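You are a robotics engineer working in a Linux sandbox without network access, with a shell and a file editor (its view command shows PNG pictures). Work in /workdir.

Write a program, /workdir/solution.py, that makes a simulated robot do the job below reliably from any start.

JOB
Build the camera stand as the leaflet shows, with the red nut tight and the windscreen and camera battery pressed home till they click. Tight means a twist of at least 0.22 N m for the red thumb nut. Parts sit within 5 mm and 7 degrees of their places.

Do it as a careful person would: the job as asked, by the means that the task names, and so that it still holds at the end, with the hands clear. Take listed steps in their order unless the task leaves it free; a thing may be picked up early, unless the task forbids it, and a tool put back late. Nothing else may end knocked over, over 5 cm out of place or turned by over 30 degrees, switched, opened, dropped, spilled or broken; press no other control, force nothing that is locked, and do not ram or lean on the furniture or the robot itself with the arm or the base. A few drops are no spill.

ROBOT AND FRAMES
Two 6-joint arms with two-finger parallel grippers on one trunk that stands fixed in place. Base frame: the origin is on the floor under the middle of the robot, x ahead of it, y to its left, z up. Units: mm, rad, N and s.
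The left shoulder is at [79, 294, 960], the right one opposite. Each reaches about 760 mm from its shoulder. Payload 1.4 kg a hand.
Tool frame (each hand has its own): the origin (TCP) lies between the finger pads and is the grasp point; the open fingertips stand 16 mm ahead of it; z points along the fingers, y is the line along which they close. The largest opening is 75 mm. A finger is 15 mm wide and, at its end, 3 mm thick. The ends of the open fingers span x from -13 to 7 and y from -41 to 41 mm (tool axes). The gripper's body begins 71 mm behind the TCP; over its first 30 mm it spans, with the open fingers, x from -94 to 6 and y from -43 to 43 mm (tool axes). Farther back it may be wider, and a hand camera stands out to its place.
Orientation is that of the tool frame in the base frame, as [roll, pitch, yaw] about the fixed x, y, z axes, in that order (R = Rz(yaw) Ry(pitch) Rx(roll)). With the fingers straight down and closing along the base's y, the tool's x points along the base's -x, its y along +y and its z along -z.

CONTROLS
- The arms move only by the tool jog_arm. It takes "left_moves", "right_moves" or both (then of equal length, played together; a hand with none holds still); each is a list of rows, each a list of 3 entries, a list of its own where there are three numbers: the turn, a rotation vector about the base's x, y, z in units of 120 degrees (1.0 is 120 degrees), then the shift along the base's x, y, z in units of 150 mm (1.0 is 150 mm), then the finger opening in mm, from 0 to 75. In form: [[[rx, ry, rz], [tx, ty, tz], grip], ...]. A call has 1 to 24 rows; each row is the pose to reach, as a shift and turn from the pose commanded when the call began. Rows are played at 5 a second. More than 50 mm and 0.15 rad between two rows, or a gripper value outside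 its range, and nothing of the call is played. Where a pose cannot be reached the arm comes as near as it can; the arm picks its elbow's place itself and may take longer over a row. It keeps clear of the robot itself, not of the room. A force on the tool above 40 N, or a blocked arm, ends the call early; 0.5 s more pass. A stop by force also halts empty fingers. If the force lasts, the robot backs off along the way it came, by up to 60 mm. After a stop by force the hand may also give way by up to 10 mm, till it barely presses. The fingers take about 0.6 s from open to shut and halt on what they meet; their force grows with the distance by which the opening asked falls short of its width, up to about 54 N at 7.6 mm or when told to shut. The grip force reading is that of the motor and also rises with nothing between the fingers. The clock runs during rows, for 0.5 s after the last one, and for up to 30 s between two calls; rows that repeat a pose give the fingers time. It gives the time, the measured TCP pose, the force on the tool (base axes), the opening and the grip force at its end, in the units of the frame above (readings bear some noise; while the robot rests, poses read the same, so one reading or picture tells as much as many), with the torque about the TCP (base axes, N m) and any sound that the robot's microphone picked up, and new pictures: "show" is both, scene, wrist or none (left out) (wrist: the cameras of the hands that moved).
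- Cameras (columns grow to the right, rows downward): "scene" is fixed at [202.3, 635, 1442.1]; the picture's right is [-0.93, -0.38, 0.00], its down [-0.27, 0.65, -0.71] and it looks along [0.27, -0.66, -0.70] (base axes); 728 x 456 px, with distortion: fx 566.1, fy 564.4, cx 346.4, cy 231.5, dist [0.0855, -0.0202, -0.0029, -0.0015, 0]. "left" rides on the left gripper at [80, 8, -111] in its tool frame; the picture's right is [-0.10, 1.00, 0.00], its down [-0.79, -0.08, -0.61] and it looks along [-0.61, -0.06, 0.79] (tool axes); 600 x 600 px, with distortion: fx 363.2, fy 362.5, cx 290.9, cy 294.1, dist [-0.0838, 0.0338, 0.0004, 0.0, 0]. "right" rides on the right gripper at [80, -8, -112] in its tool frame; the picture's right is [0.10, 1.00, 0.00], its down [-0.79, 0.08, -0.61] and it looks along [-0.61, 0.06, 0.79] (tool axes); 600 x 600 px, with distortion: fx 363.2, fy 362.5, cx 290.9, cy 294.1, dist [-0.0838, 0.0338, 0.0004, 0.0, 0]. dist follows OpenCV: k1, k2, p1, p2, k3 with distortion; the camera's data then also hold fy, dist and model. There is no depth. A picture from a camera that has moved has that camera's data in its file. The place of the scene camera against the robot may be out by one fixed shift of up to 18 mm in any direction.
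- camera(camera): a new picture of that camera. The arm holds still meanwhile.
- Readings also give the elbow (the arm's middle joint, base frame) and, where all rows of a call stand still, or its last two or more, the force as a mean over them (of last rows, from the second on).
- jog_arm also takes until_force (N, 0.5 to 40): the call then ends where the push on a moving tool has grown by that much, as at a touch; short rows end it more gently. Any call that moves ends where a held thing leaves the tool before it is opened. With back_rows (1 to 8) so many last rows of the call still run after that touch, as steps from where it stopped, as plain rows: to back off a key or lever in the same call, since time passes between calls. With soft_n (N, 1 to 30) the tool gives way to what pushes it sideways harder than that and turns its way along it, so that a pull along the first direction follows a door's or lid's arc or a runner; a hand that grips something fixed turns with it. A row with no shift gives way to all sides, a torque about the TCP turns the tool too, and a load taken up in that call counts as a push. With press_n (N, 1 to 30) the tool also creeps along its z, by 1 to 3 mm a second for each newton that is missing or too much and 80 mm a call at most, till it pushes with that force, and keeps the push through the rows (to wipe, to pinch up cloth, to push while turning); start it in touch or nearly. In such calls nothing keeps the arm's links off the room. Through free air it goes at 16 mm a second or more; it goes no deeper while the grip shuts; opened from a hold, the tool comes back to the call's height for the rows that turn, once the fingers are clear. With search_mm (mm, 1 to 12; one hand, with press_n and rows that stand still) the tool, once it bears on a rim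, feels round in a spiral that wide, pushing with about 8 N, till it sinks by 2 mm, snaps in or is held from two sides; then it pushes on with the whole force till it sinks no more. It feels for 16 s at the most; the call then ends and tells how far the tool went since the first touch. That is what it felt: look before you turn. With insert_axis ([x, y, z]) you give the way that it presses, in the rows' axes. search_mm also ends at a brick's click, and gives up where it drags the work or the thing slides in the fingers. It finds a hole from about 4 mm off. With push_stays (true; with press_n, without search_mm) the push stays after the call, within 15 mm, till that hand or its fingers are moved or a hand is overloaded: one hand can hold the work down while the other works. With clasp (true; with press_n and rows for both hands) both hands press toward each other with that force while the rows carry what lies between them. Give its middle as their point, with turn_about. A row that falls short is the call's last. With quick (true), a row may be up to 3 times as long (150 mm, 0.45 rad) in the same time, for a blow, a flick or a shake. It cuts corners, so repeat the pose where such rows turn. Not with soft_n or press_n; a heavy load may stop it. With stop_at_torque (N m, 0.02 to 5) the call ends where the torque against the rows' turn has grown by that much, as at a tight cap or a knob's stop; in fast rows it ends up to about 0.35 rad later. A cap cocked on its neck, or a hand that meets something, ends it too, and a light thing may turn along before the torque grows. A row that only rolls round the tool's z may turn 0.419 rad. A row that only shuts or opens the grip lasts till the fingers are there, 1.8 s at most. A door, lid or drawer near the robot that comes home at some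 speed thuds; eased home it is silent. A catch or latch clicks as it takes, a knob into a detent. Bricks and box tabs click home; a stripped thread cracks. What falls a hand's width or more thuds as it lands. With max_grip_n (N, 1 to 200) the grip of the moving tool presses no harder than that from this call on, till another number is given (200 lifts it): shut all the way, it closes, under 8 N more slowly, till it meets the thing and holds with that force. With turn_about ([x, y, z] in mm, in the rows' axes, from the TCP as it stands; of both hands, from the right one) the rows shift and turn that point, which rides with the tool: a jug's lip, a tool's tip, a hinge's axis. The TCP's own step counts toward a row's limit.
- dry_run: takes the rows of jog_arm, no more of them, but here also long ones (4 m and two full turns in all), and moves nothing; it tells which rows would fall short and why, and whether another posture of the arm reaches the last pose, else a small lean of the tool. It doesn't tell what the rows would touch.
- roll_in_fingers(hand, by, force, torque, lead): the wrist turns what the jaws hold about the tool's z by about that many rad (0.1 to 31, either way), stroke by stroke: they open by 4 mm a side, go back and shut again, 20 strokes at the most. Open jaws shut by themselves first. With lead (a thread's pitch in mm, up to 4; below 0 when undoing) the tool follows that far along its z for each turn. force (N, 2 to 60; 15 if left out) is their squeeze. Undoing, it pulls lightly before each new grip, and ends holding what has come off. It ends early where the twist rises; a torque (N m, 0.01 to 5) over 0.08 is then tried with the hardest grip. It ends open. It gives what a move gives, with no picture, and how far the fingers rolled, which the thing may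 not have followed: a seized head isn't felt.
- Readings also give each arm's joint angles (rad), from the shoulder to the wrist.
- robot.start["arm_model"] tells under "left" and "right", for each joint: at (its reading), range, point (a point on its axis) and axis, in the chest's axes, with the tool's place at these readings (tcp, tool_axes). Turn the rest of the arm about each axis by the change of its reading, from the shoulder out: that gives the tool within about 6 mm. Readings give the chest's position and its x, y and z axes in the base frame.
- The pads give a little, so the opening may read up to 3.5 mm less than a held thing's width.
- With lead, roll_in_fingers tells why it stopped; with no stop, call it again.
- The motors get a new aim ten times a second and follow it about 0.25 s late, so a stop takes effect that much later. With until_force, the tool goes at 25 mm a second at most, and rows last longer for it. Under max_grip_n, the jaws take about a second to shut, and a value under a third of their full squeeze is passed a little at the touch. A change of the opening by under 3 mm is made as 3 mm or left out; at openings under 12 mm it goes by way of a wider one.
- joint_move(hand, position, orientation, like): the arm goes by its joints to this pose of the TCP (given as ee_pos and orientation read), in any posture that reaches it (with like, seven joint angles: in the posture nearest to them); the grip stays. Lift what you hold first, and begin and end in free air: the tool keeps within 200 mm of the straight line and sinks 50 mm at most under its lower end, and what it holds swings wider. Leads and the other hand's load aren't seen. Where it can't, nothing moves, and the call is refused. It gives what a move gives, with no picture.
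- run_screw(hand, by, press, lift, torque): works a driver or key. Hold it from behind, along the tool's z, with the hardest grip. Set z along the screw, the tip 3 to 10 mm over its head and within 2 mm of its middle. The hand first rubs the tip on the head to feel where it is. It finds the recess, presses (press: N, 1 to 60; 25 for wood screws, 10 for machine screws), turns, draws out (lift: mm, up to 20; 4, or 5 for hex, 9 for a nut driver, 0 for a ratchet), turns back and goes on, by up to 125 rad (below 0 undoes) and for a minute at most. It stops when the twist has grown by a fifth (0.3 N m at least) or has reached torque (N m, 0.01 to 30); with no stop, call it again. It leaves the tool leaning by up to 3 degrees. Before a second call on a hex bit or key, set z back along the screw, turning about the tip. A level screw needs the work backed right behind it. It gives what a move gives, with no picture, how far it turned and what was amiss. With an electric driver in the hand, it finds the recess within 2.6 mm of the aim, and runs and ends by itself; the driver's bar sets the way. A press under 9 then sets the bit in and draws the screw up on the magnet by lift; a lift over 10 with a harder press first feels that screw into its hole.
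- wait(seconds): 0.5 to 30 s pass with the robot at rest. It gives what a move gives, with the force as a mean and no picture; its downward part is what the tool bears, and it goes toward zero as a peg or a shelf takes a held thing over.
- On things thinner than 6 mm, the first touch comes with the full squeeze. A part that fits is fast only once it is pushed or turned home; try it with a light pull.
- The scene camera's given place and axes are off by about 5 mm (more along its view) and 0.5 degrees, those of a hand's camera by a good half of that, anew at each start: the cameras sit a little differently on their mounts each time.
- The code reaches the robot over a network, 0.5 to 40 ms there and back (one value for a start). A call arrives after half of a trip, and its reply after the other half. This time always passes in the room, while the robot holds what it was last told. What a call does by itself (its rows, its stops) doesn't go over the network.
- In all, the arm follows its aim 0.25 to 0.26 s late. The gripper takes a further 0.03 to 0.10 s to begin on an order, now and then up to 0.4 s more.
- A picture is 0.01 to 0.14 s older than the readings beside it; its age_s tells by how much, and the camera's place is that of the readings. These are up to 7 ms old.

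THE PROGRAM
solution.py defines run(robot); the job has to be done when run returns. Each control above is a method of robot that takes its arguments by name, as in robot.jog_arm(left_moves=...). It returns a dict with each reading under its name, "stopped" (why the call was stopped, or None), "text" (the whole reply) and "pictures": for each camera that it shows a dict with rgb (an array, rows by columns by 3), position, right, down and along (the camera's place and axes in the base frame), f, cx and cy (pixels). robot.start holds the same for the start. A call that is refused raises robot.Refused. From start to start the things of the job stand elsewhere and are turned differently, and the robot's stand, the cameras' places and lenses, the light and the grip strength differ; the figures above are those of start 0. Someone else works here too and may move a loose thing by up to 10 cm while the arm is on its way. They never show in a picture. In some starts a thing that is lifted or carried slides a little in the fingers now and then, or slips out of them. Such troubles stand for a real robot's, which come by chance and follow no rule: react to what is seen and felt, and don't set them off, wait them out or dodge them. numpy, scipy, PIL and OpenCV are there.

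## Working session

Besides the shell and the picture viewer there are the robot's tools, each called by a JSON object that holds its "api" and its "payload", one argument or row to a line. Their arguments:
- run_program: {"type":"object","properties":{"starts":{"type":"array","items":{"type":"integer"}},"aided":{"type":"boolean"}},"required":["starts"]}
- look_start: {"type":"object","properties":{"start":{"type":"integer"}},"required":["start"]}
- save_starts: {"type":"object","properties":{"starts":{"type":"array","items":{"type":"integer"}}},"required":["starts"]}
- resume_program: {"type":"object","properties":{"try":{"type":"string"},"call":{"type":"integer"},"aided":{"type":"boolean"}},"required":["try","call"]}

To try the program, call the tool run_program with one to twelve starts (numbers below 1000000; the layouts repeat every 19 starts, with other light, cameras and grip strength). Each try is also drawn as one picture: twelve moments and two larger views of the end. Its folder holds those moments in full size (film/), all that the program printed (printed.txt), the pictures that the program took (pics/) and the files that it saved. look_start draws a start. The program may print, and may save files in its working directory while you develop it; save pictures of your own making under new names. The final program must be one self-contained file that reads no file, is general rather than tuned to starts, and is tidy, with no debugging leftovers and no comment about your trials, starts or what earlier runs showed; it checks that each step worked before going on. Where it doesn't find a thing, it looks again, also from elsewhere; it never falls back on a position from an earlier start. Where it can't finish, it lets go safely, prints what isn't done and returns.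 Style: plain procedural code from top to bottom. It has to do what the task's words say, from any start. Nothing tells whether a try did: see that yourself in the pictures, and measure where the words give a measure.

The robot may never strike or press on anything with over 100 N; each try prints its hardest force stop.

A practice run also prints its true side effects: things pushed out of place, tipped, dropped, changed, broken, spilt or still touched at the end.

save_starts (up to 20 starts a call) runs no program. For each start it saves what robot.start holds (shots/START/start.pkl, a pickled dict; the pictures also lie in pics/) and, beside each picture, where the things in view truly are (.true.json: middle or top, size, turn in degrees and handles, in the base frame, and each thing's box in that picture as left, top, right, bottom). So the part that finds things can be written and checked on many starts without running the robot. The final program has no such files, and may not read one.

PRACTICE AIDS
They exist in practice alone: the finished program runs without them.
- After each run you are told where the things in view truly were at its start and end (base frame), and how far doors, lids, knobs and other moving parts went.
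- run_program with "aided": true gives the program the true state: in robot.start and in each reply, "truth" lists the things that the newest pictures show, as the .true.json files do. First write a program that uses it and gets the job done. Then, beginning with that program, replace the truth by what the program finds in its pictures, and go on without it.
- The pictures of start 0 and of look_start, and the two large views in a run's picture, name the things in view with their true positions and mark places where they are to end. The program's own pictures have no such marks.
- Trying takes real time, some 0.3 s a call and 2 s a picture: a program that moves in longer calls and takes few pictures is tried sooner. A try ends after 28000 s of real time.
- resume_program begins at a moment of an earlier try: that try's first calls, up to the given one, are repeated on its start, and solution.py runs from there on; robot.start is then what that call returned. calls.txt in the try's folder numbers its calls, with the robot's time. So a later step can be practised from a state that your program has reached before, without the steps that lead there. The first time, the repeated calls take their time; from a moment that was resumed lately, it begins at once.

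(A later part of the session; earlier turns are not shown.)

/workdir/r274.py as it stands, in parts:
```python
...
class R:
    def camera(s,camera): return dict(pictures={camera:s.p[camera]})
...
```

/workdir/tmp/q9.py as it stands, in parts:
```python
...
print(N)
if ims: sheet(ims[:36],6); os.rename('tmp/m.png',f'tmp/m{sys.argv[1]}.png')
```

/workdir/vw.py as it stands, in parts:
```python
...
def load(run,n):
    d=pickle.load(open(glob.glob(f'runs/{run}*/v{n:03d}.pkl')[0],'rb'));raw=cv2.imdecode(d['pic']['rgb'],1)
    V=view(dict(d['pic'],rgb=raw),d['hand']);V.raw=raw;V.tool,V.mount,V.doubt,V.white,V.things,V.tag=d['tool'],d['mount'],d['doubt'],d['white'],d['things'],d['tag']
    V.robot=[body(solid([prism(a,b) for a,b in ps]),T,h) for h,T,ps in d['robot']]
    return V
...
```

View /workdir/runs/068_start329/film.png

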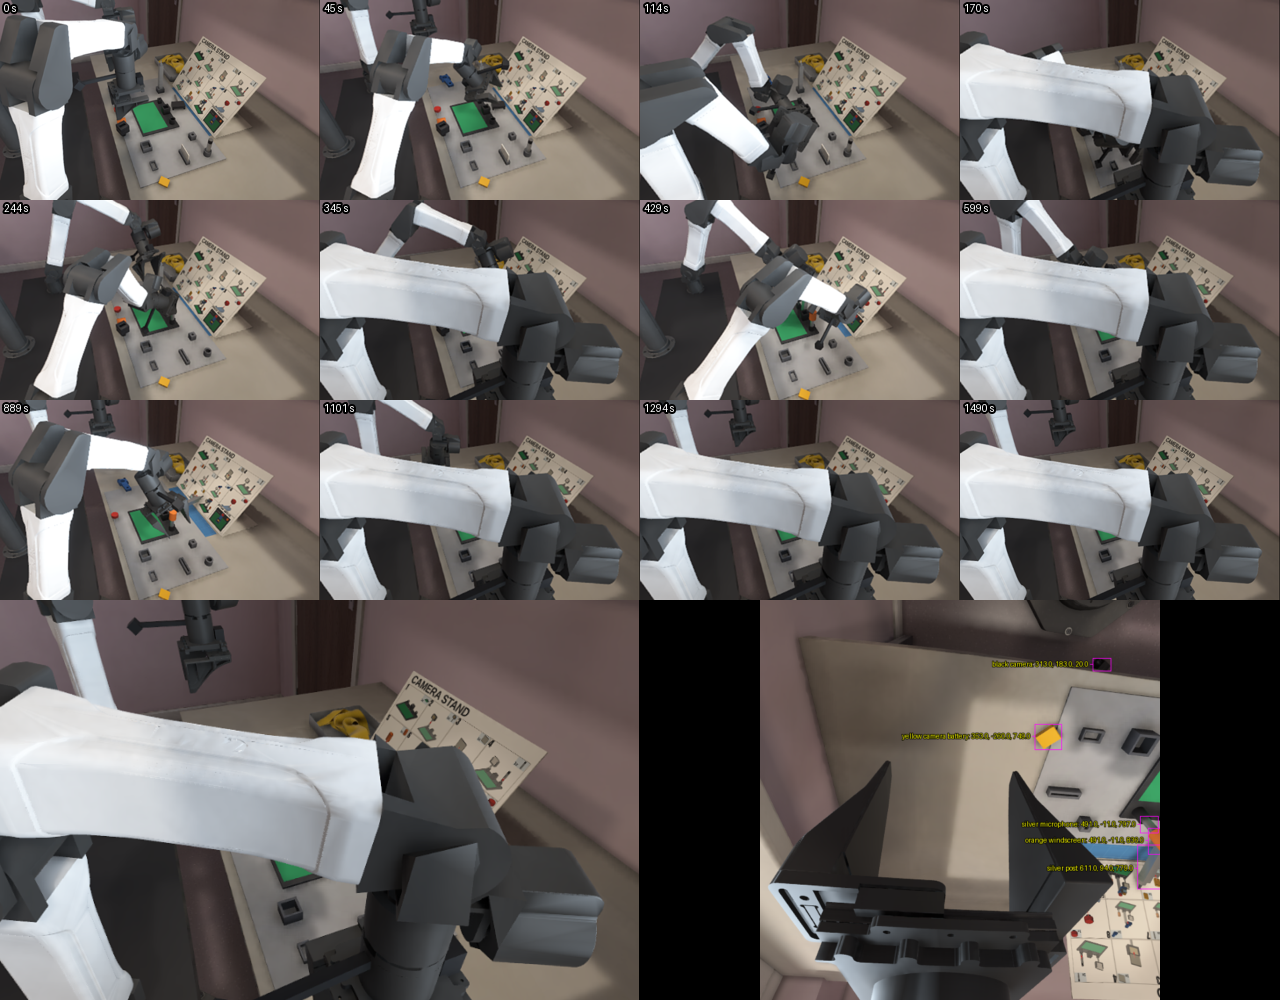

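```bash
cd /workdir; awk '{printf "%s:%s%s ", $1,$2,substr($4,1,1)}' runs/068_start329/calls.txt | cut -c1-3300; echo; ls runs/068_start329/pics | grep png | tr '\n' ' ' | sed 's/.png//g'
```

```text
1:9.8j 2:13.4j 3:13.4c 4:18.3j 5:18.3c 6:22.0j 7:22.0c 8:27.4j 9:32.8j 10:34.1j 11:34.1c 12:39.1j 13:39.1c 14:41.8j 15:41.8c 16:44.7j 17:44.8c 18:50.2j 19:51.1j 20:86.2j 21:86.2c 22:88.0j 23:89.7j 24:90.6j 25:92.2j 26:94.1j 27:94.1c 28:102.0j 29:102.0c 30:108.2j 31:110.7j 32:110.7c 33:112.4j 34:114.2j 35:115.3j 36:116.4j 37:118.3j 38:123.7j 39:124.5j 40:124.6c 41:129.3j 42:133.5j 43:133.5c 44:133.6c 45:136.2j 46:138.7j 47:138.7c 48:138.8c 49:141.0j 50:142.9j 51:144.8j 52:146.4j 53:146.4c 54:146.5c 55:148.3j 56:150.2j 57:150.2c 58:150.3c 59:160.5j 60:161.8j 61:167.4j 62:168.5j 63:168.5c 64:170.2j 65:171.8j 66:172.8j 67:174.5j 68:176.4j 69:176.4c 70:180.5j 71:186.0j 72:187.1j 73:187.1c 74:187.2c 75:190.1j 76:192.6j 77:195.2j 78:195.2c 79:195.2c 80:197.9j 81:200.0j 82:202.1j 83:203.4j 84:203.4c 85:203.5c 86:204.9j 87:206.9j 88:206.9c 89:206.9c 90:212.2j 91:217.3j 92:217.3c 93:218.9j 94:220.8j 95:222.0j 96:224.3j 97:224.3c 98:227.6j 99:231.8j 100:231.8c 101:231.9c 102:235.1j 103:237.6j 104:240.1j 105:240.1c 106:240.2c 107:242.2j 108:244.4j 109:246.7j 110:246.7c 111:246.8c 112:247.9j 113:249.8j 114:249.8c 115:249.9c 116:257.2j 117:257.9j 118:262.3j 119:262.4c 120:278.7j 121:278.7c 122:280.4j 123:282.3j 124:285.1j 125:287.0j 126:287.0c 127:293.5j 128:295.6j 129:299.6j 130:299.6c 131:299.6c 132:302.1j 133:304.6j 134:307.1j 135:307.1c 136:307.2c 137:309.4j 138:311.6j 139:313.5j 140:313.5c 141:313.6c 142:314.9j 143:316.8j 144:316.8c 145:316.9c 146:321.0j 147:324.6j 148:324.6c 149:327.1j 150:329.6j 151:332.1j 152:333.8j 153:335.7j 154:337.6j 155:339.5j 156:341.4j 157:343.6j 158:345.3j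 159:345.3c 160:353.4j 161:353.4c 162:355.0j 163:356.7j 164:357.8j 165:360.1j 166:360.2c 167:364.5j 168:369.3j 169:369.3c 170:369.3c 171:374.0j 172:376.6j 173:379.1j 174:379.1c 175:379.7c 176:383.0j 177:385.5j 178:388.0j 179:388.0c 180:388.6c 181:392.0j 182:393.1j 183:394.6j 184:399.9j 185:401.0j 186:406.4j 187:407.5j 188:408.6j 189:409.9j 190:409.9c 191:410.6c 192:414.1j 193:415.3j 194:416.8j 195:422.1j 196:423.2j 197:428.5j 198:429.6j 199:430.5j 200:432.0j 201:432.1c 202:432.7c 203:437.1j 204:439.6j 205:442.1j 206:442.1c 207:442.5c 208:446.1j 209:448.6j 210:451.1j 211:451.1c 212:451.7c 213:456.2j 214:458.9j 215:461.4j 216:461.4c 217:461.8c 218:465.4j 219:467.9j 220:467.9c 221:468.4c 222:472.8j 223:475.3j 224:477.8j 225:477.8c 226:477.9c 227:480.2j 228:482.3j 229:484.4j 230:485.9j 231:487.4j 232:489.1j 233:490.9j 234:492.2j 235:494.1j 236:495.4j 237:497.7j 238:497.7c 239:498.2c 240:501.1j 241:503.1j 242:503.1c 243:503.6c 244:506.6j 245:507.4j 246:511.9j 247:514.5j 248:514.5c 249:520.7j 250:520.7c 251:535.8j 252:535.8c 253:538.1j 254:539.8j 255:540.9j 256:543.6j 257:543.6c 258:545.1j 259:550.8j 260:550.8c 261:550.8c 262:554.8j 263:557.3j 264:559.8j 265:559.8c 266:559.9c 267:563.8j 268:566.4j 269:566.4c 270:566.7c 271:570.2j 272:572.3j 273:574.4j 274:576.3j 275:577.8j 276:579.5j 277:581.5j 278:583.4j 279:585.5j 280:585.5c 281:586.1c 282:588.7j 283:590.7j 284:590.7c 285:591.4c 286:599.4j 287:602.6j 288:602.6c 289:614.8j 290:614.8c 291:630.7j 292:636.1j 293:637.0j 294:637.0c 295:654.1j 296:655.0j 297:659.8j 298:659.8c 299:681.5j 300:681.5c 301:697.5j 302:697.5c 303:710.0j 304:714.0j 305:714.0c 306:732.5j 307:732.5c 308:747.7j 309:751.3j 310:751.3c 311:768.3j 312:768.3c 313:

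000_left 000_right 000_scene 004_left 007_left 009_left 015_right 018_right 020_right 023_right 029_left 036_left 039_left 043_right 053_right 057_right 058_left 061_right 062_left 068_right 069_left 073_right 074_left 080_left 087_left 092_left 093_right 098_left 099_right 105_left 106_right 109_left 110_right 114_right 119_right 123_right 124_left 128_right 129_left 134_right 135_left 138_right 139_left 144_left 147_left 152_left 157_left 158_right 162_left 163_right 168_left 169_right 172_left 173_right 176_left 189_left 191_left 196_left 200_left 201_right 205_left 206_right 211_left 212_right 223_left 224_right 235_left 236_right 240_left 241_right 246_left 247_right 251_left 252_right 255_left 256_right 261_left 262_right 274_left 275_right 279_left 280_right 285_left 287_left 290_left 295_left 298_left 299_right 303_left 304_right 308_left 309_right 319_left 320_right 323_left 324_right 328_left 330_left 335_right 339_left 342_left 344_left 347_right 350_right 353_left 355_left 360_left 362_left 364_left 366_left 368_left 373_right 377_left 380_right 383_right 385_right 387_right 392_left 395_left 397_left 399_left 401_left 406_right 410_left 413_right 415_right 418_right 420_right 426_left 428_left 430_left 433_left 435_left 439_right 443_left 447_right 449_right 451_right 453_right 458_left 460_left 463_left 465_left 467_left 471_right 475_left 479_right 481_right 483_right 485_right 490_left 492_left 495_left 497_left 499_left 503_right 507_left 511_right 513_right 515_right 517_right 
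```

```bash
cd /workdir && cat > sh.py <<'E'
"""python sh.py RUNDIR px cols name..."""
import sys,cv2,numpy as np,glob
d,px,c=sys.argv[1],int(sys.argv[2]),int(sys.argv[3]);ims=[]
for n in sys.argv[4:]:
    f=glob.glob(f'runs/{d}/pics/{int(n):03d}_*.png')[0];im=(255*(cv2.imread(f)[::-1,::-1]/255.)**.75).astype(np.uint8)
    im=cv2.resize(im,(px,px),interpolation=cv2.INTER_AREA);cv2.putText(im,f.split('/')[-1][:-4],(3,14),0,.5,(0,255,255),1);ims.append(im)
while len(ims)%c: ims.append(0*ims[0])
cv2.imwrite('tmp/m.png',np.vstack([np.hstack(ims[i:i+c]) for i in range(0,len(ims),c)]))
E
python sh.py 068_start329 320 5 129 135 139 147 152 157 162 168 172 176 189 191 196 200 201; cat runs/068_start329/pics/176_left.json | head -c 600
```

```text
{"position": [455.5, 140.4, 953.1], "right": [0.892, 0.4521, -0.0003], "down": [0.2004, -0.3945, 0.8969], "along": [0.4053, -0.8, -0.4424], "f": 363.2, "cx": 290.9, "cy": 294.1, "fy": 362.5, "dist": [-0.0838, 0.0338, 0.0004, 0.0, 0], "model": "radial", "age_s": 0.024}
```

View /workdir/tmp/m.png

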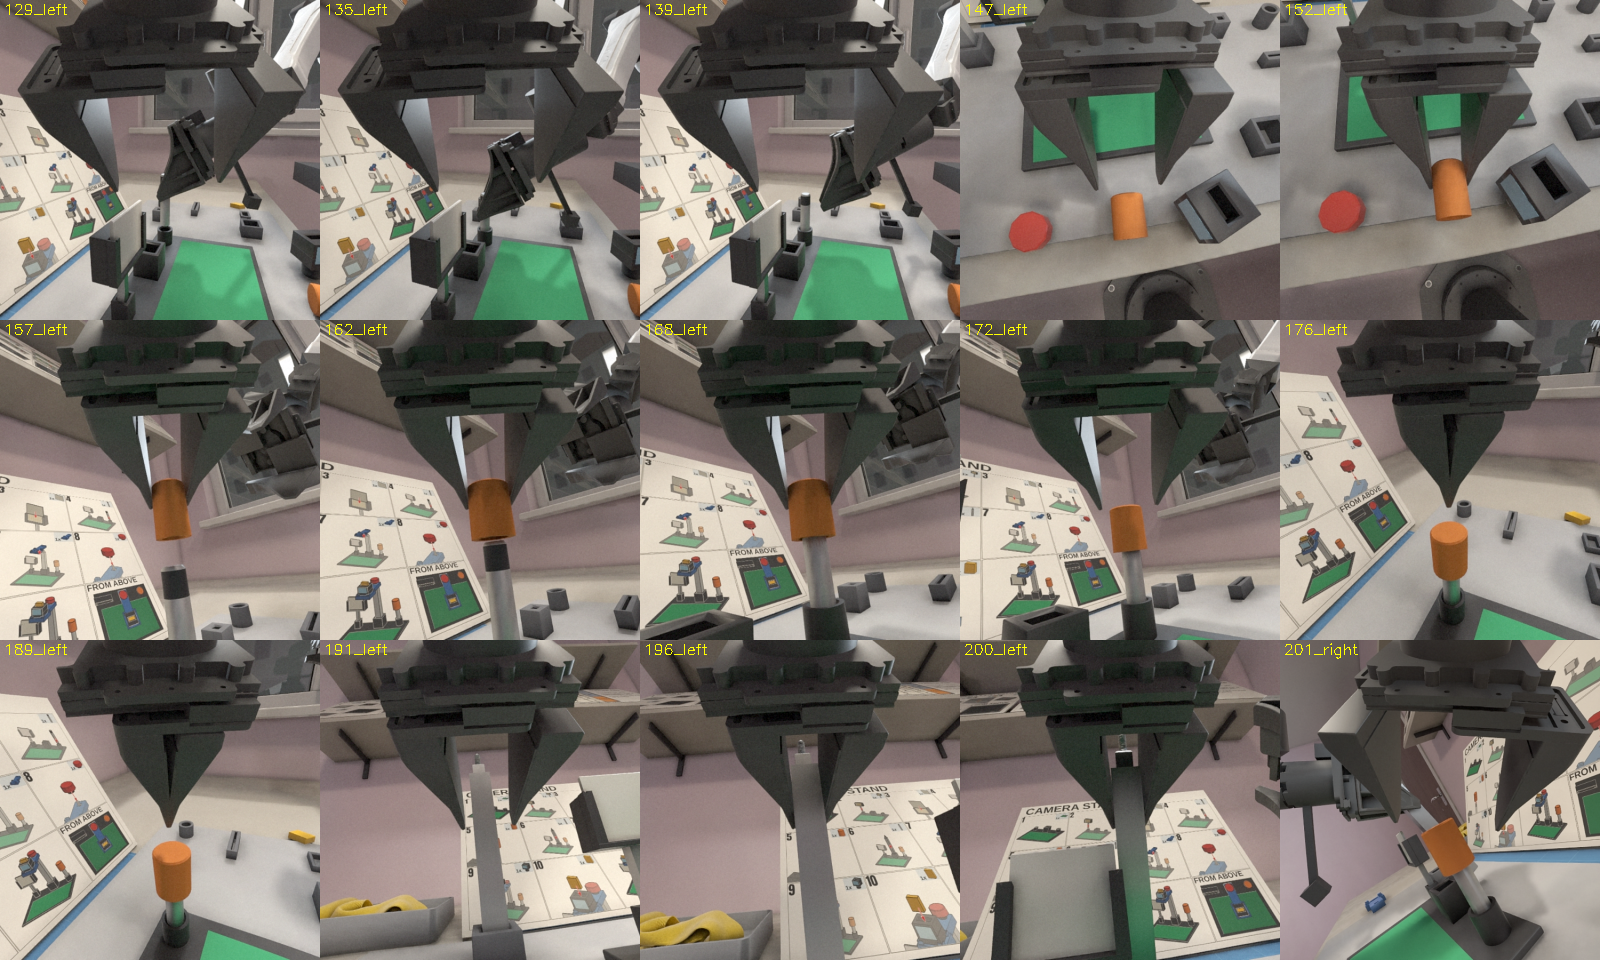

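```bash
cd /workdir && python sh.py 068_start329 400 4 200 201 205 206 211 212 223 224 235 236 240 241; for n in 191 196 200 201 205 206 211 212 223 224 235 236; do python -c "
import json,glob;f=glob.glob('runs/068_start329/pics/${n}_*.json')[0];j=json.load(open(f));print(f[-14:],j['position'],j['along'])"; done
```

```text
/191_left.json [385.6, 278.8, 796.4] [0.9502, -0.0248, 0.3107]
/196_left.json [427.7, 278.2, 823.6] [0.9536, -0.0211, 0.3004]
/200_left.json [382.5, 111.3, 851.3] [0.9646, -0.0421, 0.2603]
201_right.json [445.1, -160.1, 858.5] [0.411, 0.9113, 0.0254]
/205_left.json [376.0, 84.7, 890.4] [0.9878, 0.1555, -0.0125]
206_right.json [445.4, -160.0, 858.5] [0.4108, 0.9113, 0.0261]
/211_left.json [378.1, 83.7, 890.2] [0.9858, 0.1643, -0.0371]
212_right.json [445.4, -159.9, 858.3] [0.4107, 0.9114, 0.0264]
/223_left.json [376.9, 86.4, 892.5] [0.9884, 0.1464, -0.0402]
224_right.json [445.5, -159.9, 858.1] [0.4104, 0.9115, 0.0268]
/235_left.json [377.1, 85.9, 899.0] [0.9872, 0.1488, -0.0567]
236_right.json [445.5, -159.8, 857.7] [0.4103, 0.9115, 0.0271]
```

View /workdir/tmp/m.png

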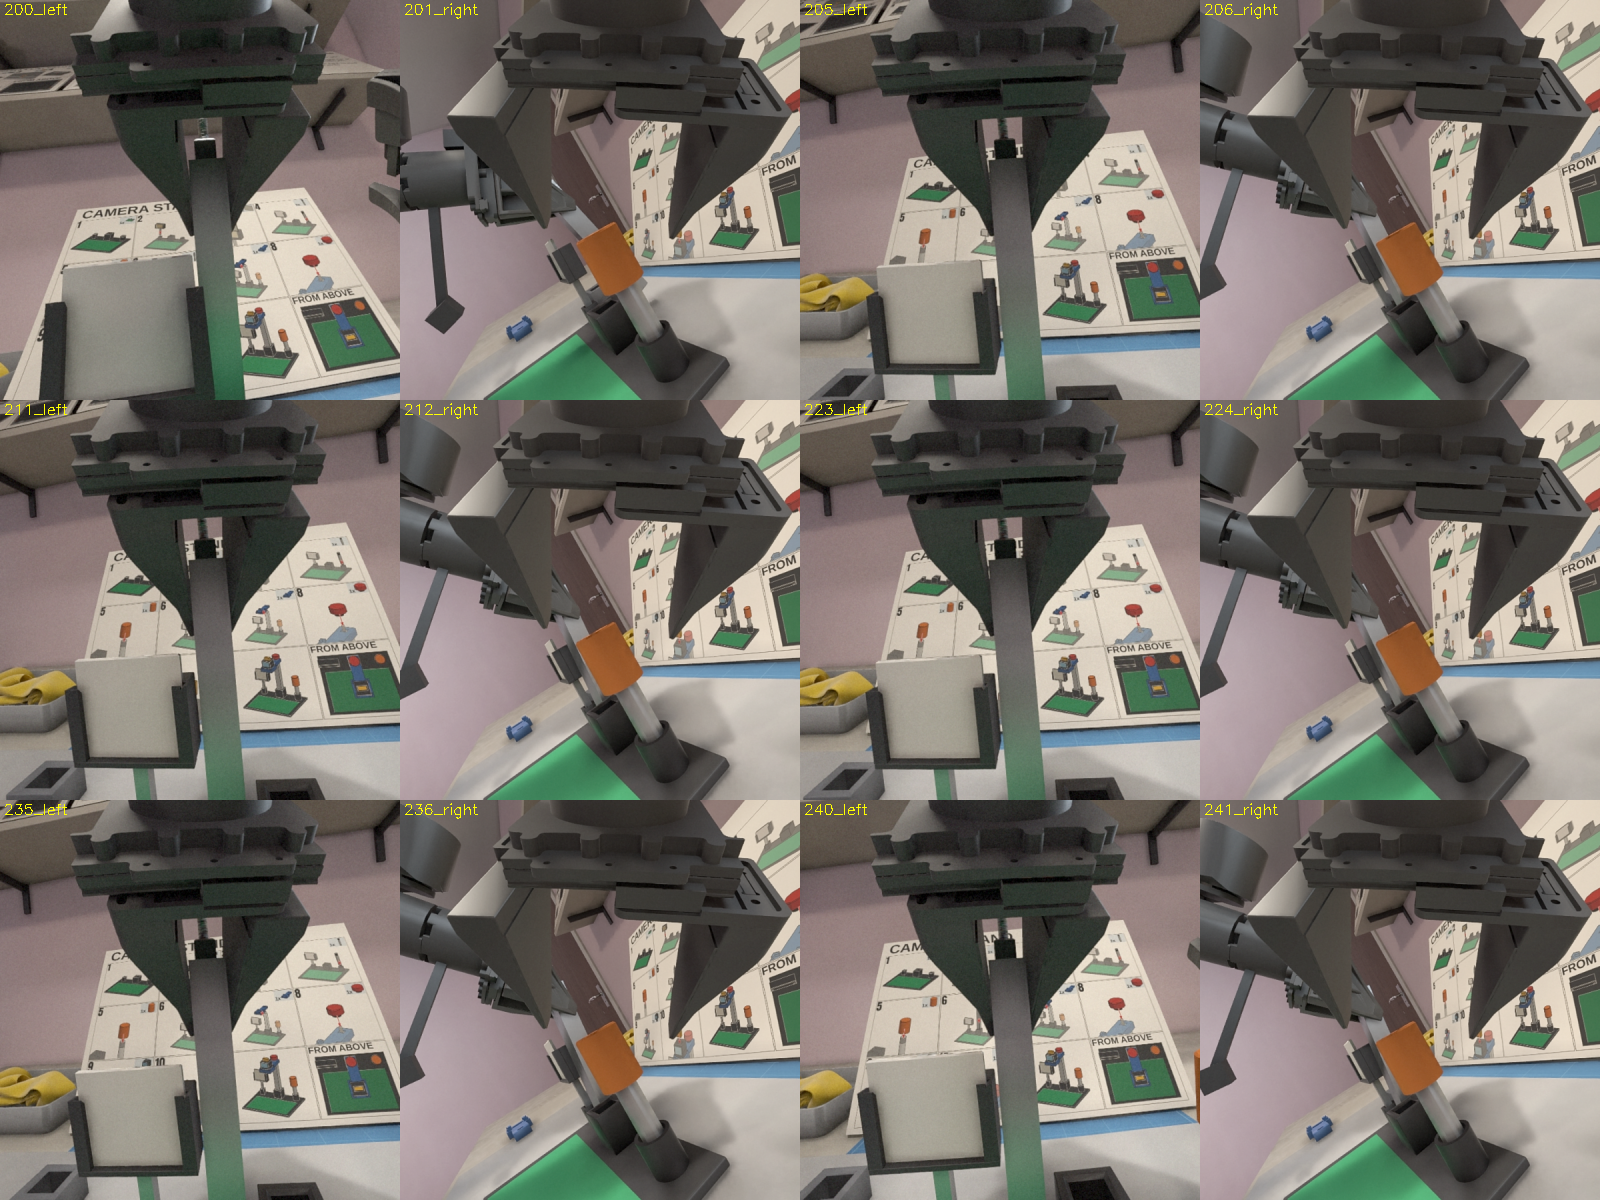

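```bash
cd /workdir && cat > solution.py <<'E'
def run(robot):
    print(robot.start["text"][:900])
    robot.camera(camera="scene")
    robot.camera(camera="right")
E
grep -n "def lift_for" -A12 src/*.py; grep -n "def travel" -B48 -A42 src/f_motion.py
```

```text
src/i_grasps.py:92:def lift_for(job, name):
src/i_grasps.py-93-    """How far a part has to rise to be clear of its holder or its seat."""
src/i_grasps.py-94-    S, pose = PARTS[name], job.things[name].pose
src/i_grasps.py-95-    if S.holder and np.linalg.norm(carry(pose, S.middle)[:2] - S.holder[:2]) < 10 and abs(pose[2, 2]) > 0.9:
src/i_grasps.py-96-        return S.holder[3] + 18
src/i_grasps.py-97-    if is_due(job, name) and offset(S, pose, seat_of(job, name))[0] < S.depth + 5:
src/i_grasps.py-98-        return S.depth + 18
src/i_grasps.py-99-    return FREE_LIFT
src/i_grasps.py-100-
src/i_grasps.py-101-
src/i_grasps.py-102-def free_spots(job, name, count):
src/i_grasps.py-103-    """Level spots on the plate or the board that are far from all else, the best first."""
src/i_grasps.py-104-    left, reach = job.hands["left"], min(PARTS[name].radius, 50) + 6
144-
145-
146-def twists(hand, q, tip):
147-    """For each posture, the joints' torques (N mm) that one newton downward at the tip calls for."""
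148-    q = np.atleast_2d(q)[:, None] + 1e-4 * np.eye(7, 6, -1)
149-    heights = (forward(hand.name, q.reshape(-1, 6))[0][:, 2] @ np.r_[tip, 1]).reshape(-1, 7)
150-    return (heights[:, :1] - heights[:, 1:]) / 1e-4
151-
152-
153-def leaning(hand, pose, tip, force):
154-    """The command that makes the soft joints press straight down at the tip while the tool is read at this pose."""
155-    q = backward(hand.name, pose)
156-    return forward(hand.name, q + force * twists(hand, q, tip) / STIFFNESS)[0][0]
157-
158-
159-def set_grip(job, hand, opening, **options):
160-    hand.grip = opening
161-    play(job, hand, [hand.aim] * 2, **options)
162-
163-
164-def between(hand, postures):
165-    """Closely spaced postures along straight lines in the joints, and how far along each one is."""
166-    q = [postures[0][None]]
167-    for a, b in zip(postures, postures[1:]):
168-        q.append(np.linspace(a, b, int(np.abs((b - a) * [650, 600, 450, 260, 220, 130]).max() / 14) + 2)[1:])
169-    q = np.vstack(q)
170-    T = forward(hand.name, q)[0]
171-    shifts = np.linalg.norm(np.diff(T[:, :3, 3], axis=0), axis=1)
172-    turns = np.linalg.norm(np.diff(T[:, :3, :3], axis=0), axis=(1, 2)) / np.sqrt(2)
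173-    return q, np.r_[0, np.cumsum(np.maximum(shifts, 300 * turns) + 1e-6)]
174-
175-
176-def detours(hand, start, goal):
177-    """Lists of postures to pass through, the plainest first."""
178-    def lifted(q, height):
179-        up = backward(hand.name, raised(forward(hand.name, q)[0][0], height))
180-        return up[0] if leeway(up)[0] > 0.03 else q - [0, height / 450, 0, 0, 0, 0]
181-
182-    yield []
183-    heights = (0, 40, 90, 160, 240)
184-    for a, b in sorted(((a, b) for a in heights for b in heights), key=sum)[1:]:
185-        yield [lifted(start, a), lifted(goal, b)]
186-    chance = np.random.default_rng(0)
187-    for _ in range(120):
188-        middle = (start + goal) / 2 + chance.normal(size=6) * [0.4, 0.3, 0.3, 0.4, 0.4, 0.4] - [0, 0.45, 0, 0, 0, 0]
189-        yield [lifted(start, chance.choice(heights[:3])), middle, lifted(goal, chance.choice(heights[:3]))]
190-
191-
192:def travel(job, hand, pose, opening=None):
193-    """Takes the hand to a pose along a way that keeps clear of all that is known, slowly where it is close."""
194-    start, goal = posture(hand), postures_for(hand, pose)[0]
195-    solids, load = obstacles(job, hand), load_skin(job, hand)
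196-    opening = hand.grip if opening is None else opening
197-    wide, best = max(hand.width, opening), None
198-    for through in detours(hand, start, goal):
199-        if through and leeway(np.array(through)).min() < min(0, leeway(start[None])[0] - 0.01):
200-            continue
201-        q, along = between(hand, [start, *through, goal])
202-        free = clearance(hand, q, solids, wide, load)
203-        needed = np.minimum(20, np.minimum(free[0] - 1 + 0.2 * along, free[-1] - 1 + 0.2 * (along[-1] - along)))
204-        spare = (free - needed).min()
205-        if (free > np.minimum(needed - 8, 7)).all() and (best is None or spare > best[0]):
206-            best = spare, q, along, free
207-        if spare >= 0:
208-            break
209-    if best is None:
210-        hand.shunned += [pose] * 2
211-        raise Trouble(f"no free way for the {hand.name} arm")
212-    _, q, along, free = best
213-    marks = [0.0]
214-    while marks[-1] < along[-1]:
215-        near, gone, to_go = free[np.abs(along - marks[-1]) < 40].min(), marks[-1], along[-1] - marks[-1]
216-        marks.append(gone + min(np.clip(1.3 * near, 10, 36), 12 + 0.6 * gone, 6 + 0.5 * to_go))
217-    poses = readings_for(hand, np.array([np.interp(marks[1:], along, angles) for angles in q.T]).T)
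218-    slack = apart(hand.read, hand.aim)
219-    hand.grip = opening
220-    play(job, hand, [shove(T, slack * max(0, 0.8 - 0.2 * k)) for k, T in enumerate([*poses, *[poses[-1]] * 2])])
221-    hand.aim = shove(hand.aim, 0.3 * apart(hand.aim, hand.read))
222-
223-
224-def park(job, hand):
225-    """Takes the hand up and out to its own side."""
226-    rest = inv(kit_pose(hand)) @ frame((290, 420 * SIDE[hand.name], 1010)) @ spin(Y, 180)
227-    if size(apart(tool_pose(hand), rest))[0] > 30:
228-        travel(job, hand, rest)
```

{"api": "resume_program", "payload": {
  "try": "068_start329",
  "call": 165
}}

```text
start 329: the program ran to its end; ended at 360 s after 2 calls; force stops 0; side effects: rig post is still touched; picture: runs/069_start329/film.png
truly, at the start (base frame, mm): silver post middle [553.0, 275.0, 839.0], turned -90.0 degrees; blue camera arm middle [409.0, 429.0, 754.0], turned -172.0 degrees; black camera middle [291.0, 38.0, 774.0], turned -162.0 degrees; small lamp middle [594.0, 152.0, 757.0], turned -13.0 degrees; white diffuser middle [478.0, -155.0, 770.0], turned -90.0 degrees; silver microphone middle [568.0, -170.0, 789.0], turned -90.0 degrees; red thumb nut middle [300.0, 191.0, 756.0], turned -31.0 degrees; yellow camera battery middle [369.0, -220.0, 749.0], turned 46.0 degrees; orange windscreen middle [299.0, 104.0, 759.0], turned 86.0 degrees; stand plate middle [448.0, 100.0, 767.0], turned -90.0 degrees; grey kit board middle [458.0, 100.0, 755.0], turned -90.0 degrees
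truly, at the end (base frame, mm): silver post middle [552.0, 274.0, 844.0], turned -90.0 degrees; blue camera arm middle [409.0, 429.0, 754.0], turned -172.0 degrees; black camera middle [291.0, 38.0, 774.0], turned -161.0 degrees; small lamp middle [509.0, 176.0, 805.0], turned -90.0 degrees; white diffuser middle [503.0, 176.0, 845.0], turned -90.0 degrees; silver microphone middle [510.0, 24.0, 797.0], turned -89.0 degrees; red thumb nut middle [300.0, 191.0, 756.0], turned -31.0 degrees; yellow camera battery middle [369.0, -221.0, 749.0], turned 46.0 degrees; orange windscreen middle [510.0, 24.0, 836.0], turned 45.0 degrees; stand plate middle [448.0, 100.0, 767.0], turned -90.0 degrees; grey kit board middle [458.0, 100.0, 755.0], turned -90.0 degrees; stand leaflet middle [738.0, 100.0, 873.0], turned -90.0 degrees; grey tray middle [738.0, 475.0, 760.0], turned -90.0 degrees; yellow cloth middle [746.0, 496.0, 763.0], its own corners [[767.0, 385.0, 745.0], [777.0, 499.0, 745.0], [667.0, 572.0, 745.0], [801.0, 464.0, 745.0]], 21% lying open
time: 360.1
left_ee_pos: [559.5, 274.5, 860.4]
left_orientation: [-3.063, 1.218, -3.037]
left_wrist_force: [3.5, -0.8, -8.1]
left_wrist_torque: [-0.02, -0.4, 0.02]
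left_width: 19.6
left_gripper_force: 51.1
left_joint angles: [0.077, 0.497, 0.0, 2.276, -0.85, 1.663, 0.063]
left_elbow: [206.0, 289.0, 1192.0]
right_ee_pos: [282.5, -416.9, 1013.6]
right_orientation: [-3.137, -0.031, -3.138]
right_wrist_force: [0.6, 0.5, -0.9]
right_wrist_torque: [-0.01, -0.05, -0.03]
right_width: 74.9
right_gripper_force: 0.1
right_joint angles: [-0.403, 0.103, 0.0, 1.59, 1.475, 1.588, -0.407]
right_elbow: [102.8, -318.0, 1223.0]
left joints allow a turn about the tool's z of: [2.094, -1.92]
chest position: [0.0, -0.0, 960.0]
chest axes: [[1.0, 0.0, -0.0001], [0.0, 1.0, 0.0], [0.0001, 0.0, 1.0]]
```

{"api": "resume_program", "payload": {
  "try": "068_start329",
  "call": 167
}}

```text
start 329: the program ran to its end; ended at 365 s after 2 calls; force stops 0; side effects: rig post is still touched; picture: runs/070_start329/film.png
truly, at the start (base frame, mm): silver post middle [553.0, 275.0, 839.0], turned -90.0 degrees; blue camera arm middle [409.0, 429.0, 754.0], turned -172.0 degrees; black camera middle [291.0, 38.0, 774.0], turned -162.0 degrees; small lamp middle [594.0, 152.0, 757.0], turned -13.0 degrees; white diffuser middle [478.0, -155.0, 770.0], turned -90.0 degrees; silver microphone middle [568.0, -170.0, 789.0], turned -90.0 degrees; red thumb nut middle [300.0, 191.0, 756.0], turned -31.0 degrees; yellow camera battery middle [369.0, -220.0, 749.0], turned 46.0 degrees; orange windscreen middle [299.0, 104.0, 759.0], turned 86.0 degrees; stand plate middle [448.0, 100.0, 767.0], turned -90.0 degrees; grey kit board middle [458.0, 100.0, 755.0], turned -90.0 degrees
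truly, at the end (base frame, mm): silver post middle [512.0, 99.0, 880.0], turned -90.0 degrees; black camera middle [291.0, 38.0, 774.0], turned -161.0 degrees; small lamp middle [509.0, 176.0, 805.0], turned -90.0 degrees; white diffuser middle [503.0, 176.0, 845.0], turned -90.0 degrees; silver microphone middle [510.0, 24.0, 797.0], turned -89.0 degrees; yellow camera battery middle [369.0, -221.0, 749.0], turned 46.0 degrees; orange windscreen middle [510.0, 24.0, 836.0], turned 45.0 degrees; stand plate middle [448.0, 100.0, 767.0], turned -90.0 degrees; grey kit board middle [458.0, 100.0, 755.0], turned -90.0 degrees; stand leaflet middle [738.0, 100.0, 873.0], turned -90.0 degrees
time: 364.5
left_ee_pos: [518.7, 103.6, 888.2]
left_orientation: [3.108, 1.199, 3.138]
left_wrist_force: [0.3, -1.1, 1.3]
left_mean force: [0.43, -0.52, 2.23]
left_wrist_torque: [0.07, 0.06, -0.02]
left_width: 19.6
left_gripper_force: 51.1
left_joint angles: [0.562, 0.438, 0.0, 2.155, -0.585, 2.121, 0.229]
left_elbow: [172.0, 229.1, 1199.1]
right_ee_pos: [282.7, -417.0, 1013.4]
right_orientation: [-3.136, -0.032, -3.138]
right_wrist_force: [-0.2, -0.6, 0.0]
right_mean force: [0.35, -0.32, -0.11]
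right_wrist_torque: [0.02, -0.03, 0.03]
right_width: 74.9
right_gripper_force: 0.1
right_joint angles: [-0.403, 0.103, 0.0, 1.59, 1.475, 1.588, -0.407]
right_elbow: [102.8, -317.9, 1223.0]
left joints allow a turn about the tool's z of: [2.269, -1.745]
chest position: [-0.1, -0.0, 960.0]
chest axes: [[1.0, 0.0, 0.0], [0.0, 1.0, 0.0], [0.0, 0.0, 1.0]]
```

{"api": "resume_program", "payload": {
  "try": "068_start329",
  "call": 168
}}

```text
start 329: the program ran to its end; ended at 369 s after 2 calls; force stops 0; side effects: rig post is still touched; picture: runs/071_start329/film.png
truly, at the start (base frame, mm): silver post middle [553.0, 275.0, 839.0], turned -90.0 degrees; blue camera arm middle [409.0, 429.0, 754.0], turned -172.0 degrees; black camera middle [291.0, 38.0, 774.0], turned -162.0 degrees; small lamp middle [594.0, 152.0, 757.0], turned -13.0 degrees; white diffuser middle [478.0, -155.0, 770.0], turned -90.0 degrees; silver microphone middle [568.0, -170.0, 789.0], turned -90.0 degrees; red thumb nut middle [300.0, 191.0, 756.0], turned -31.0 degrees; yellow camera battery middle [369.0, -220.0, 749.0], turned 46.0 degrees; orange windscreen middle [299.0, 104.0, 759.0], turned 86.0 degrees; stand plate middle [448.0, 100.0, 767.0], turned -90.0 degrees; grey kit board middle [458.0, 100.0, 755.0], turned -90.0 degrees
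truly, at the end (base frame, mm): silver post middle [512.0, 99.0, 880.0], turned -90.0 degrees; blue camera arm middle [409.0, 429.0, 754.0], turned -172.0 degrees; black camera middle [291.0, 38.0, 774.0], turned -161.0 degrees; small lamp middle [509.0, 176.0, 805.0], turned -90.0 degrees; white diffuser middle [502.0, 176.0, 845.0], turned -90.0 degrees; silver microphone middle [510.0, 24.0, 797.0], turned -89.0 degrees; red thumb nut middle [300.0, 191.0, 756.0], turned -31.0 degrees; yellow camera battery middle [369.0, -221.0, 749.0], turned 46.0 degrees; orange windscreen middle [510.0, 24.0, 836.0], turned 45.0 degrees; stand plate middle [448.0, 100.0, 767.0], turned -90.0 degrees; grey kit board middle [458.0, 100.0, 755.0], turned -90.0 degrees; stand leaflet middle [738.0, 100.0, 873.0], turned -90.0 degrees
time: 369.3
left_ee_pos: [518.5, 103.4, 887.1]
left_orientation: [3.106, 1.199, 3.136]
left_wrist_force: [-0.2, -0.7, 0.8]
left_mean force: [-0.13, -0.11, 1.64]
left_wrist_torque: [0.04, 0.05, -0.01]
left_width: 19.6
left_gripper_force: 51.1
left_joint angles: [0.564, 0.442, 0.0, 2.157, -0.588, 2.121, 0.227]
left_elbow: [172.0, 229.1, 1199.1]
right_ee_pos: [500.3, -34.9, 858.1]
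right_orientation: [2.297, 0.707, -2.679]
right_wrist_force: [-1.5, -1.1, 1.8]
right_mean force: [-1.22, -0.97, 2.19]
right_wrist_torque: [-0.07, 0.01, 0.05]
right_width: 74.9
right_gripper_force: 0.1
right_joint angles: [0.288, 0.826, 0.0, 1.412, 0.374, 0.625, -0.227]
right_elbow: [264.8, -238.9, 1139.0]
right joints allow a turn about the tool's z of: [2.269, -1.745]
chest position: [-0.1, -0.0, 960.0]
chest axes: [[1.0, 0.0, 0.0], [0.0, 1.0, 0.0], [0.0, 0.0, 1.0]]
```

{"api": "resume_program", "payload": {
  "try": "068_start329",
  "call": 164
}}

```text
start 329: the program ran to its end; ended at 358 s after 2 calls; force stops 0; side effects: rig post is still touched; picture: runs/072_start329/film.png
truly, at the start (base frame, mm): silver post middle [553.0, 275.0, 839.0], turned -90.0 degrees; blue camera arm middle [409.0, 429.0, 754.0], turned -172.0 degrees; black camera middle [291.0, 38.0, 774.0], turned -162.0 degrees; small lamp middle [594.0, 152.0, 757.0], turned -13.0 degrees; white diffuser middle [478.0, -155.0, 770.0], turned -90.0 degrees; silver microphone middle [568.0, -170.0, 789.0], turned -90.0 degrees; red thumb nut middle [300.0, 191.0, 756.0], turned -31.0 degrees; yellow camera battery middle [369.0, -220.0, 749.0], turned 46.0 degrees; orange windscreen middle [299.0, 104.0, 759.0], turned 86.0 degrees; stand plate middle [448.0, 100.0, 767.0], turned -90.0 degrees; grey kit board middle [458.0, 100.0, 755.0], turned -90.0 degrees
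truly, at the end (base frame, mm): silver post middle [553.0, 274.0, 839.0], turned -90.0 degrees; blue camera arm middle [409.0, 429.0, 754.0], turned -172.0 degrees; black camera middle [291.0, 38.0, 774.0], turned -161.0 degrees; small lamp middle [509.0, 176.0, 805.0], turned -90.0 degrees; white diffuser middle [503.0, 176.0, 845.0], turned -90.0 degrees; silver microphone middle [510.0, 24.0, 797.0], turned -89.0 degrees; red thumb nut middle [300.0, 191.0, 756.0], turned -31.0 degrees; yellow camera battery middle [369.0, -221.0, 749.0], turned 46.0 degrees; orange windscreen middle [510.0, 24.0, 836.0], turned 45.0 degrees; stand plate middle [448.0, 100.0, 767.0], turned -90.0 degrees; grey kit board middle [458.0, 100.0, 755.0], turned -90.0 degrees; stand leaflet middle [738.0, 100.0, 873.0], turned -90.0 degrees; grey tray middle [738.0, 475.0, 760.0], turned -90.0 degrees; yellow cloth middle [746.0, 496.0, 763.0], its own corners [[767.0, 385.0, 745.0], [777.0, 499.0, 745.0], [667.0, 572.0, 745.0], [801.0, 464.0, 745.0]], 21% lying open
time: 357.8
left_ee_pos: [561.5, 274.2, 822.4]
left_orientation: [-3.055, 1.232, -3.028]
left_wrist_force: [-3.2, -0.4, 2.9]
left_mean force: [-2.72, 0.07, 2.8]
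left_wrist_torque: [-0.02, 0.1, 0.0]
left_width: 19.6
left_gripper_force: 51.1
left_joint angles: [0.077, 0.649, 0.0, 2.278, -1.019, 1.665, 0.063]
left_elbow: [239.0, 286.1, 1170.1]
right_ee_pos: [282.7, -417.0, 1013.4]
right_orientation: [-3.136, -0.032, -3.138]
right_wrist_force: [-0.1, -0.6, -0.1]
right_mean force: [0.49, -0.27, -0.13]
right_wrist_torque: [0.02, -0.03, 0.03]
right_width: 74.9
right_gripper_force: 0.1
right_joint angles: [-0.403, 0.103, 0.0, 1.59, 1.475, 1.588, -0.407]
right_elbow: [102.8, -317.9, 1223.0]
left joints allow a turn about the tool's z of: [2.094, -1.92]
chest position: [-0.1, -0.0, 960.0]
chest axes: [[1.0, 0.0, 0.0], [0.0, 1.0, 0.0], [0.0, 0.0, 1.0]]
```

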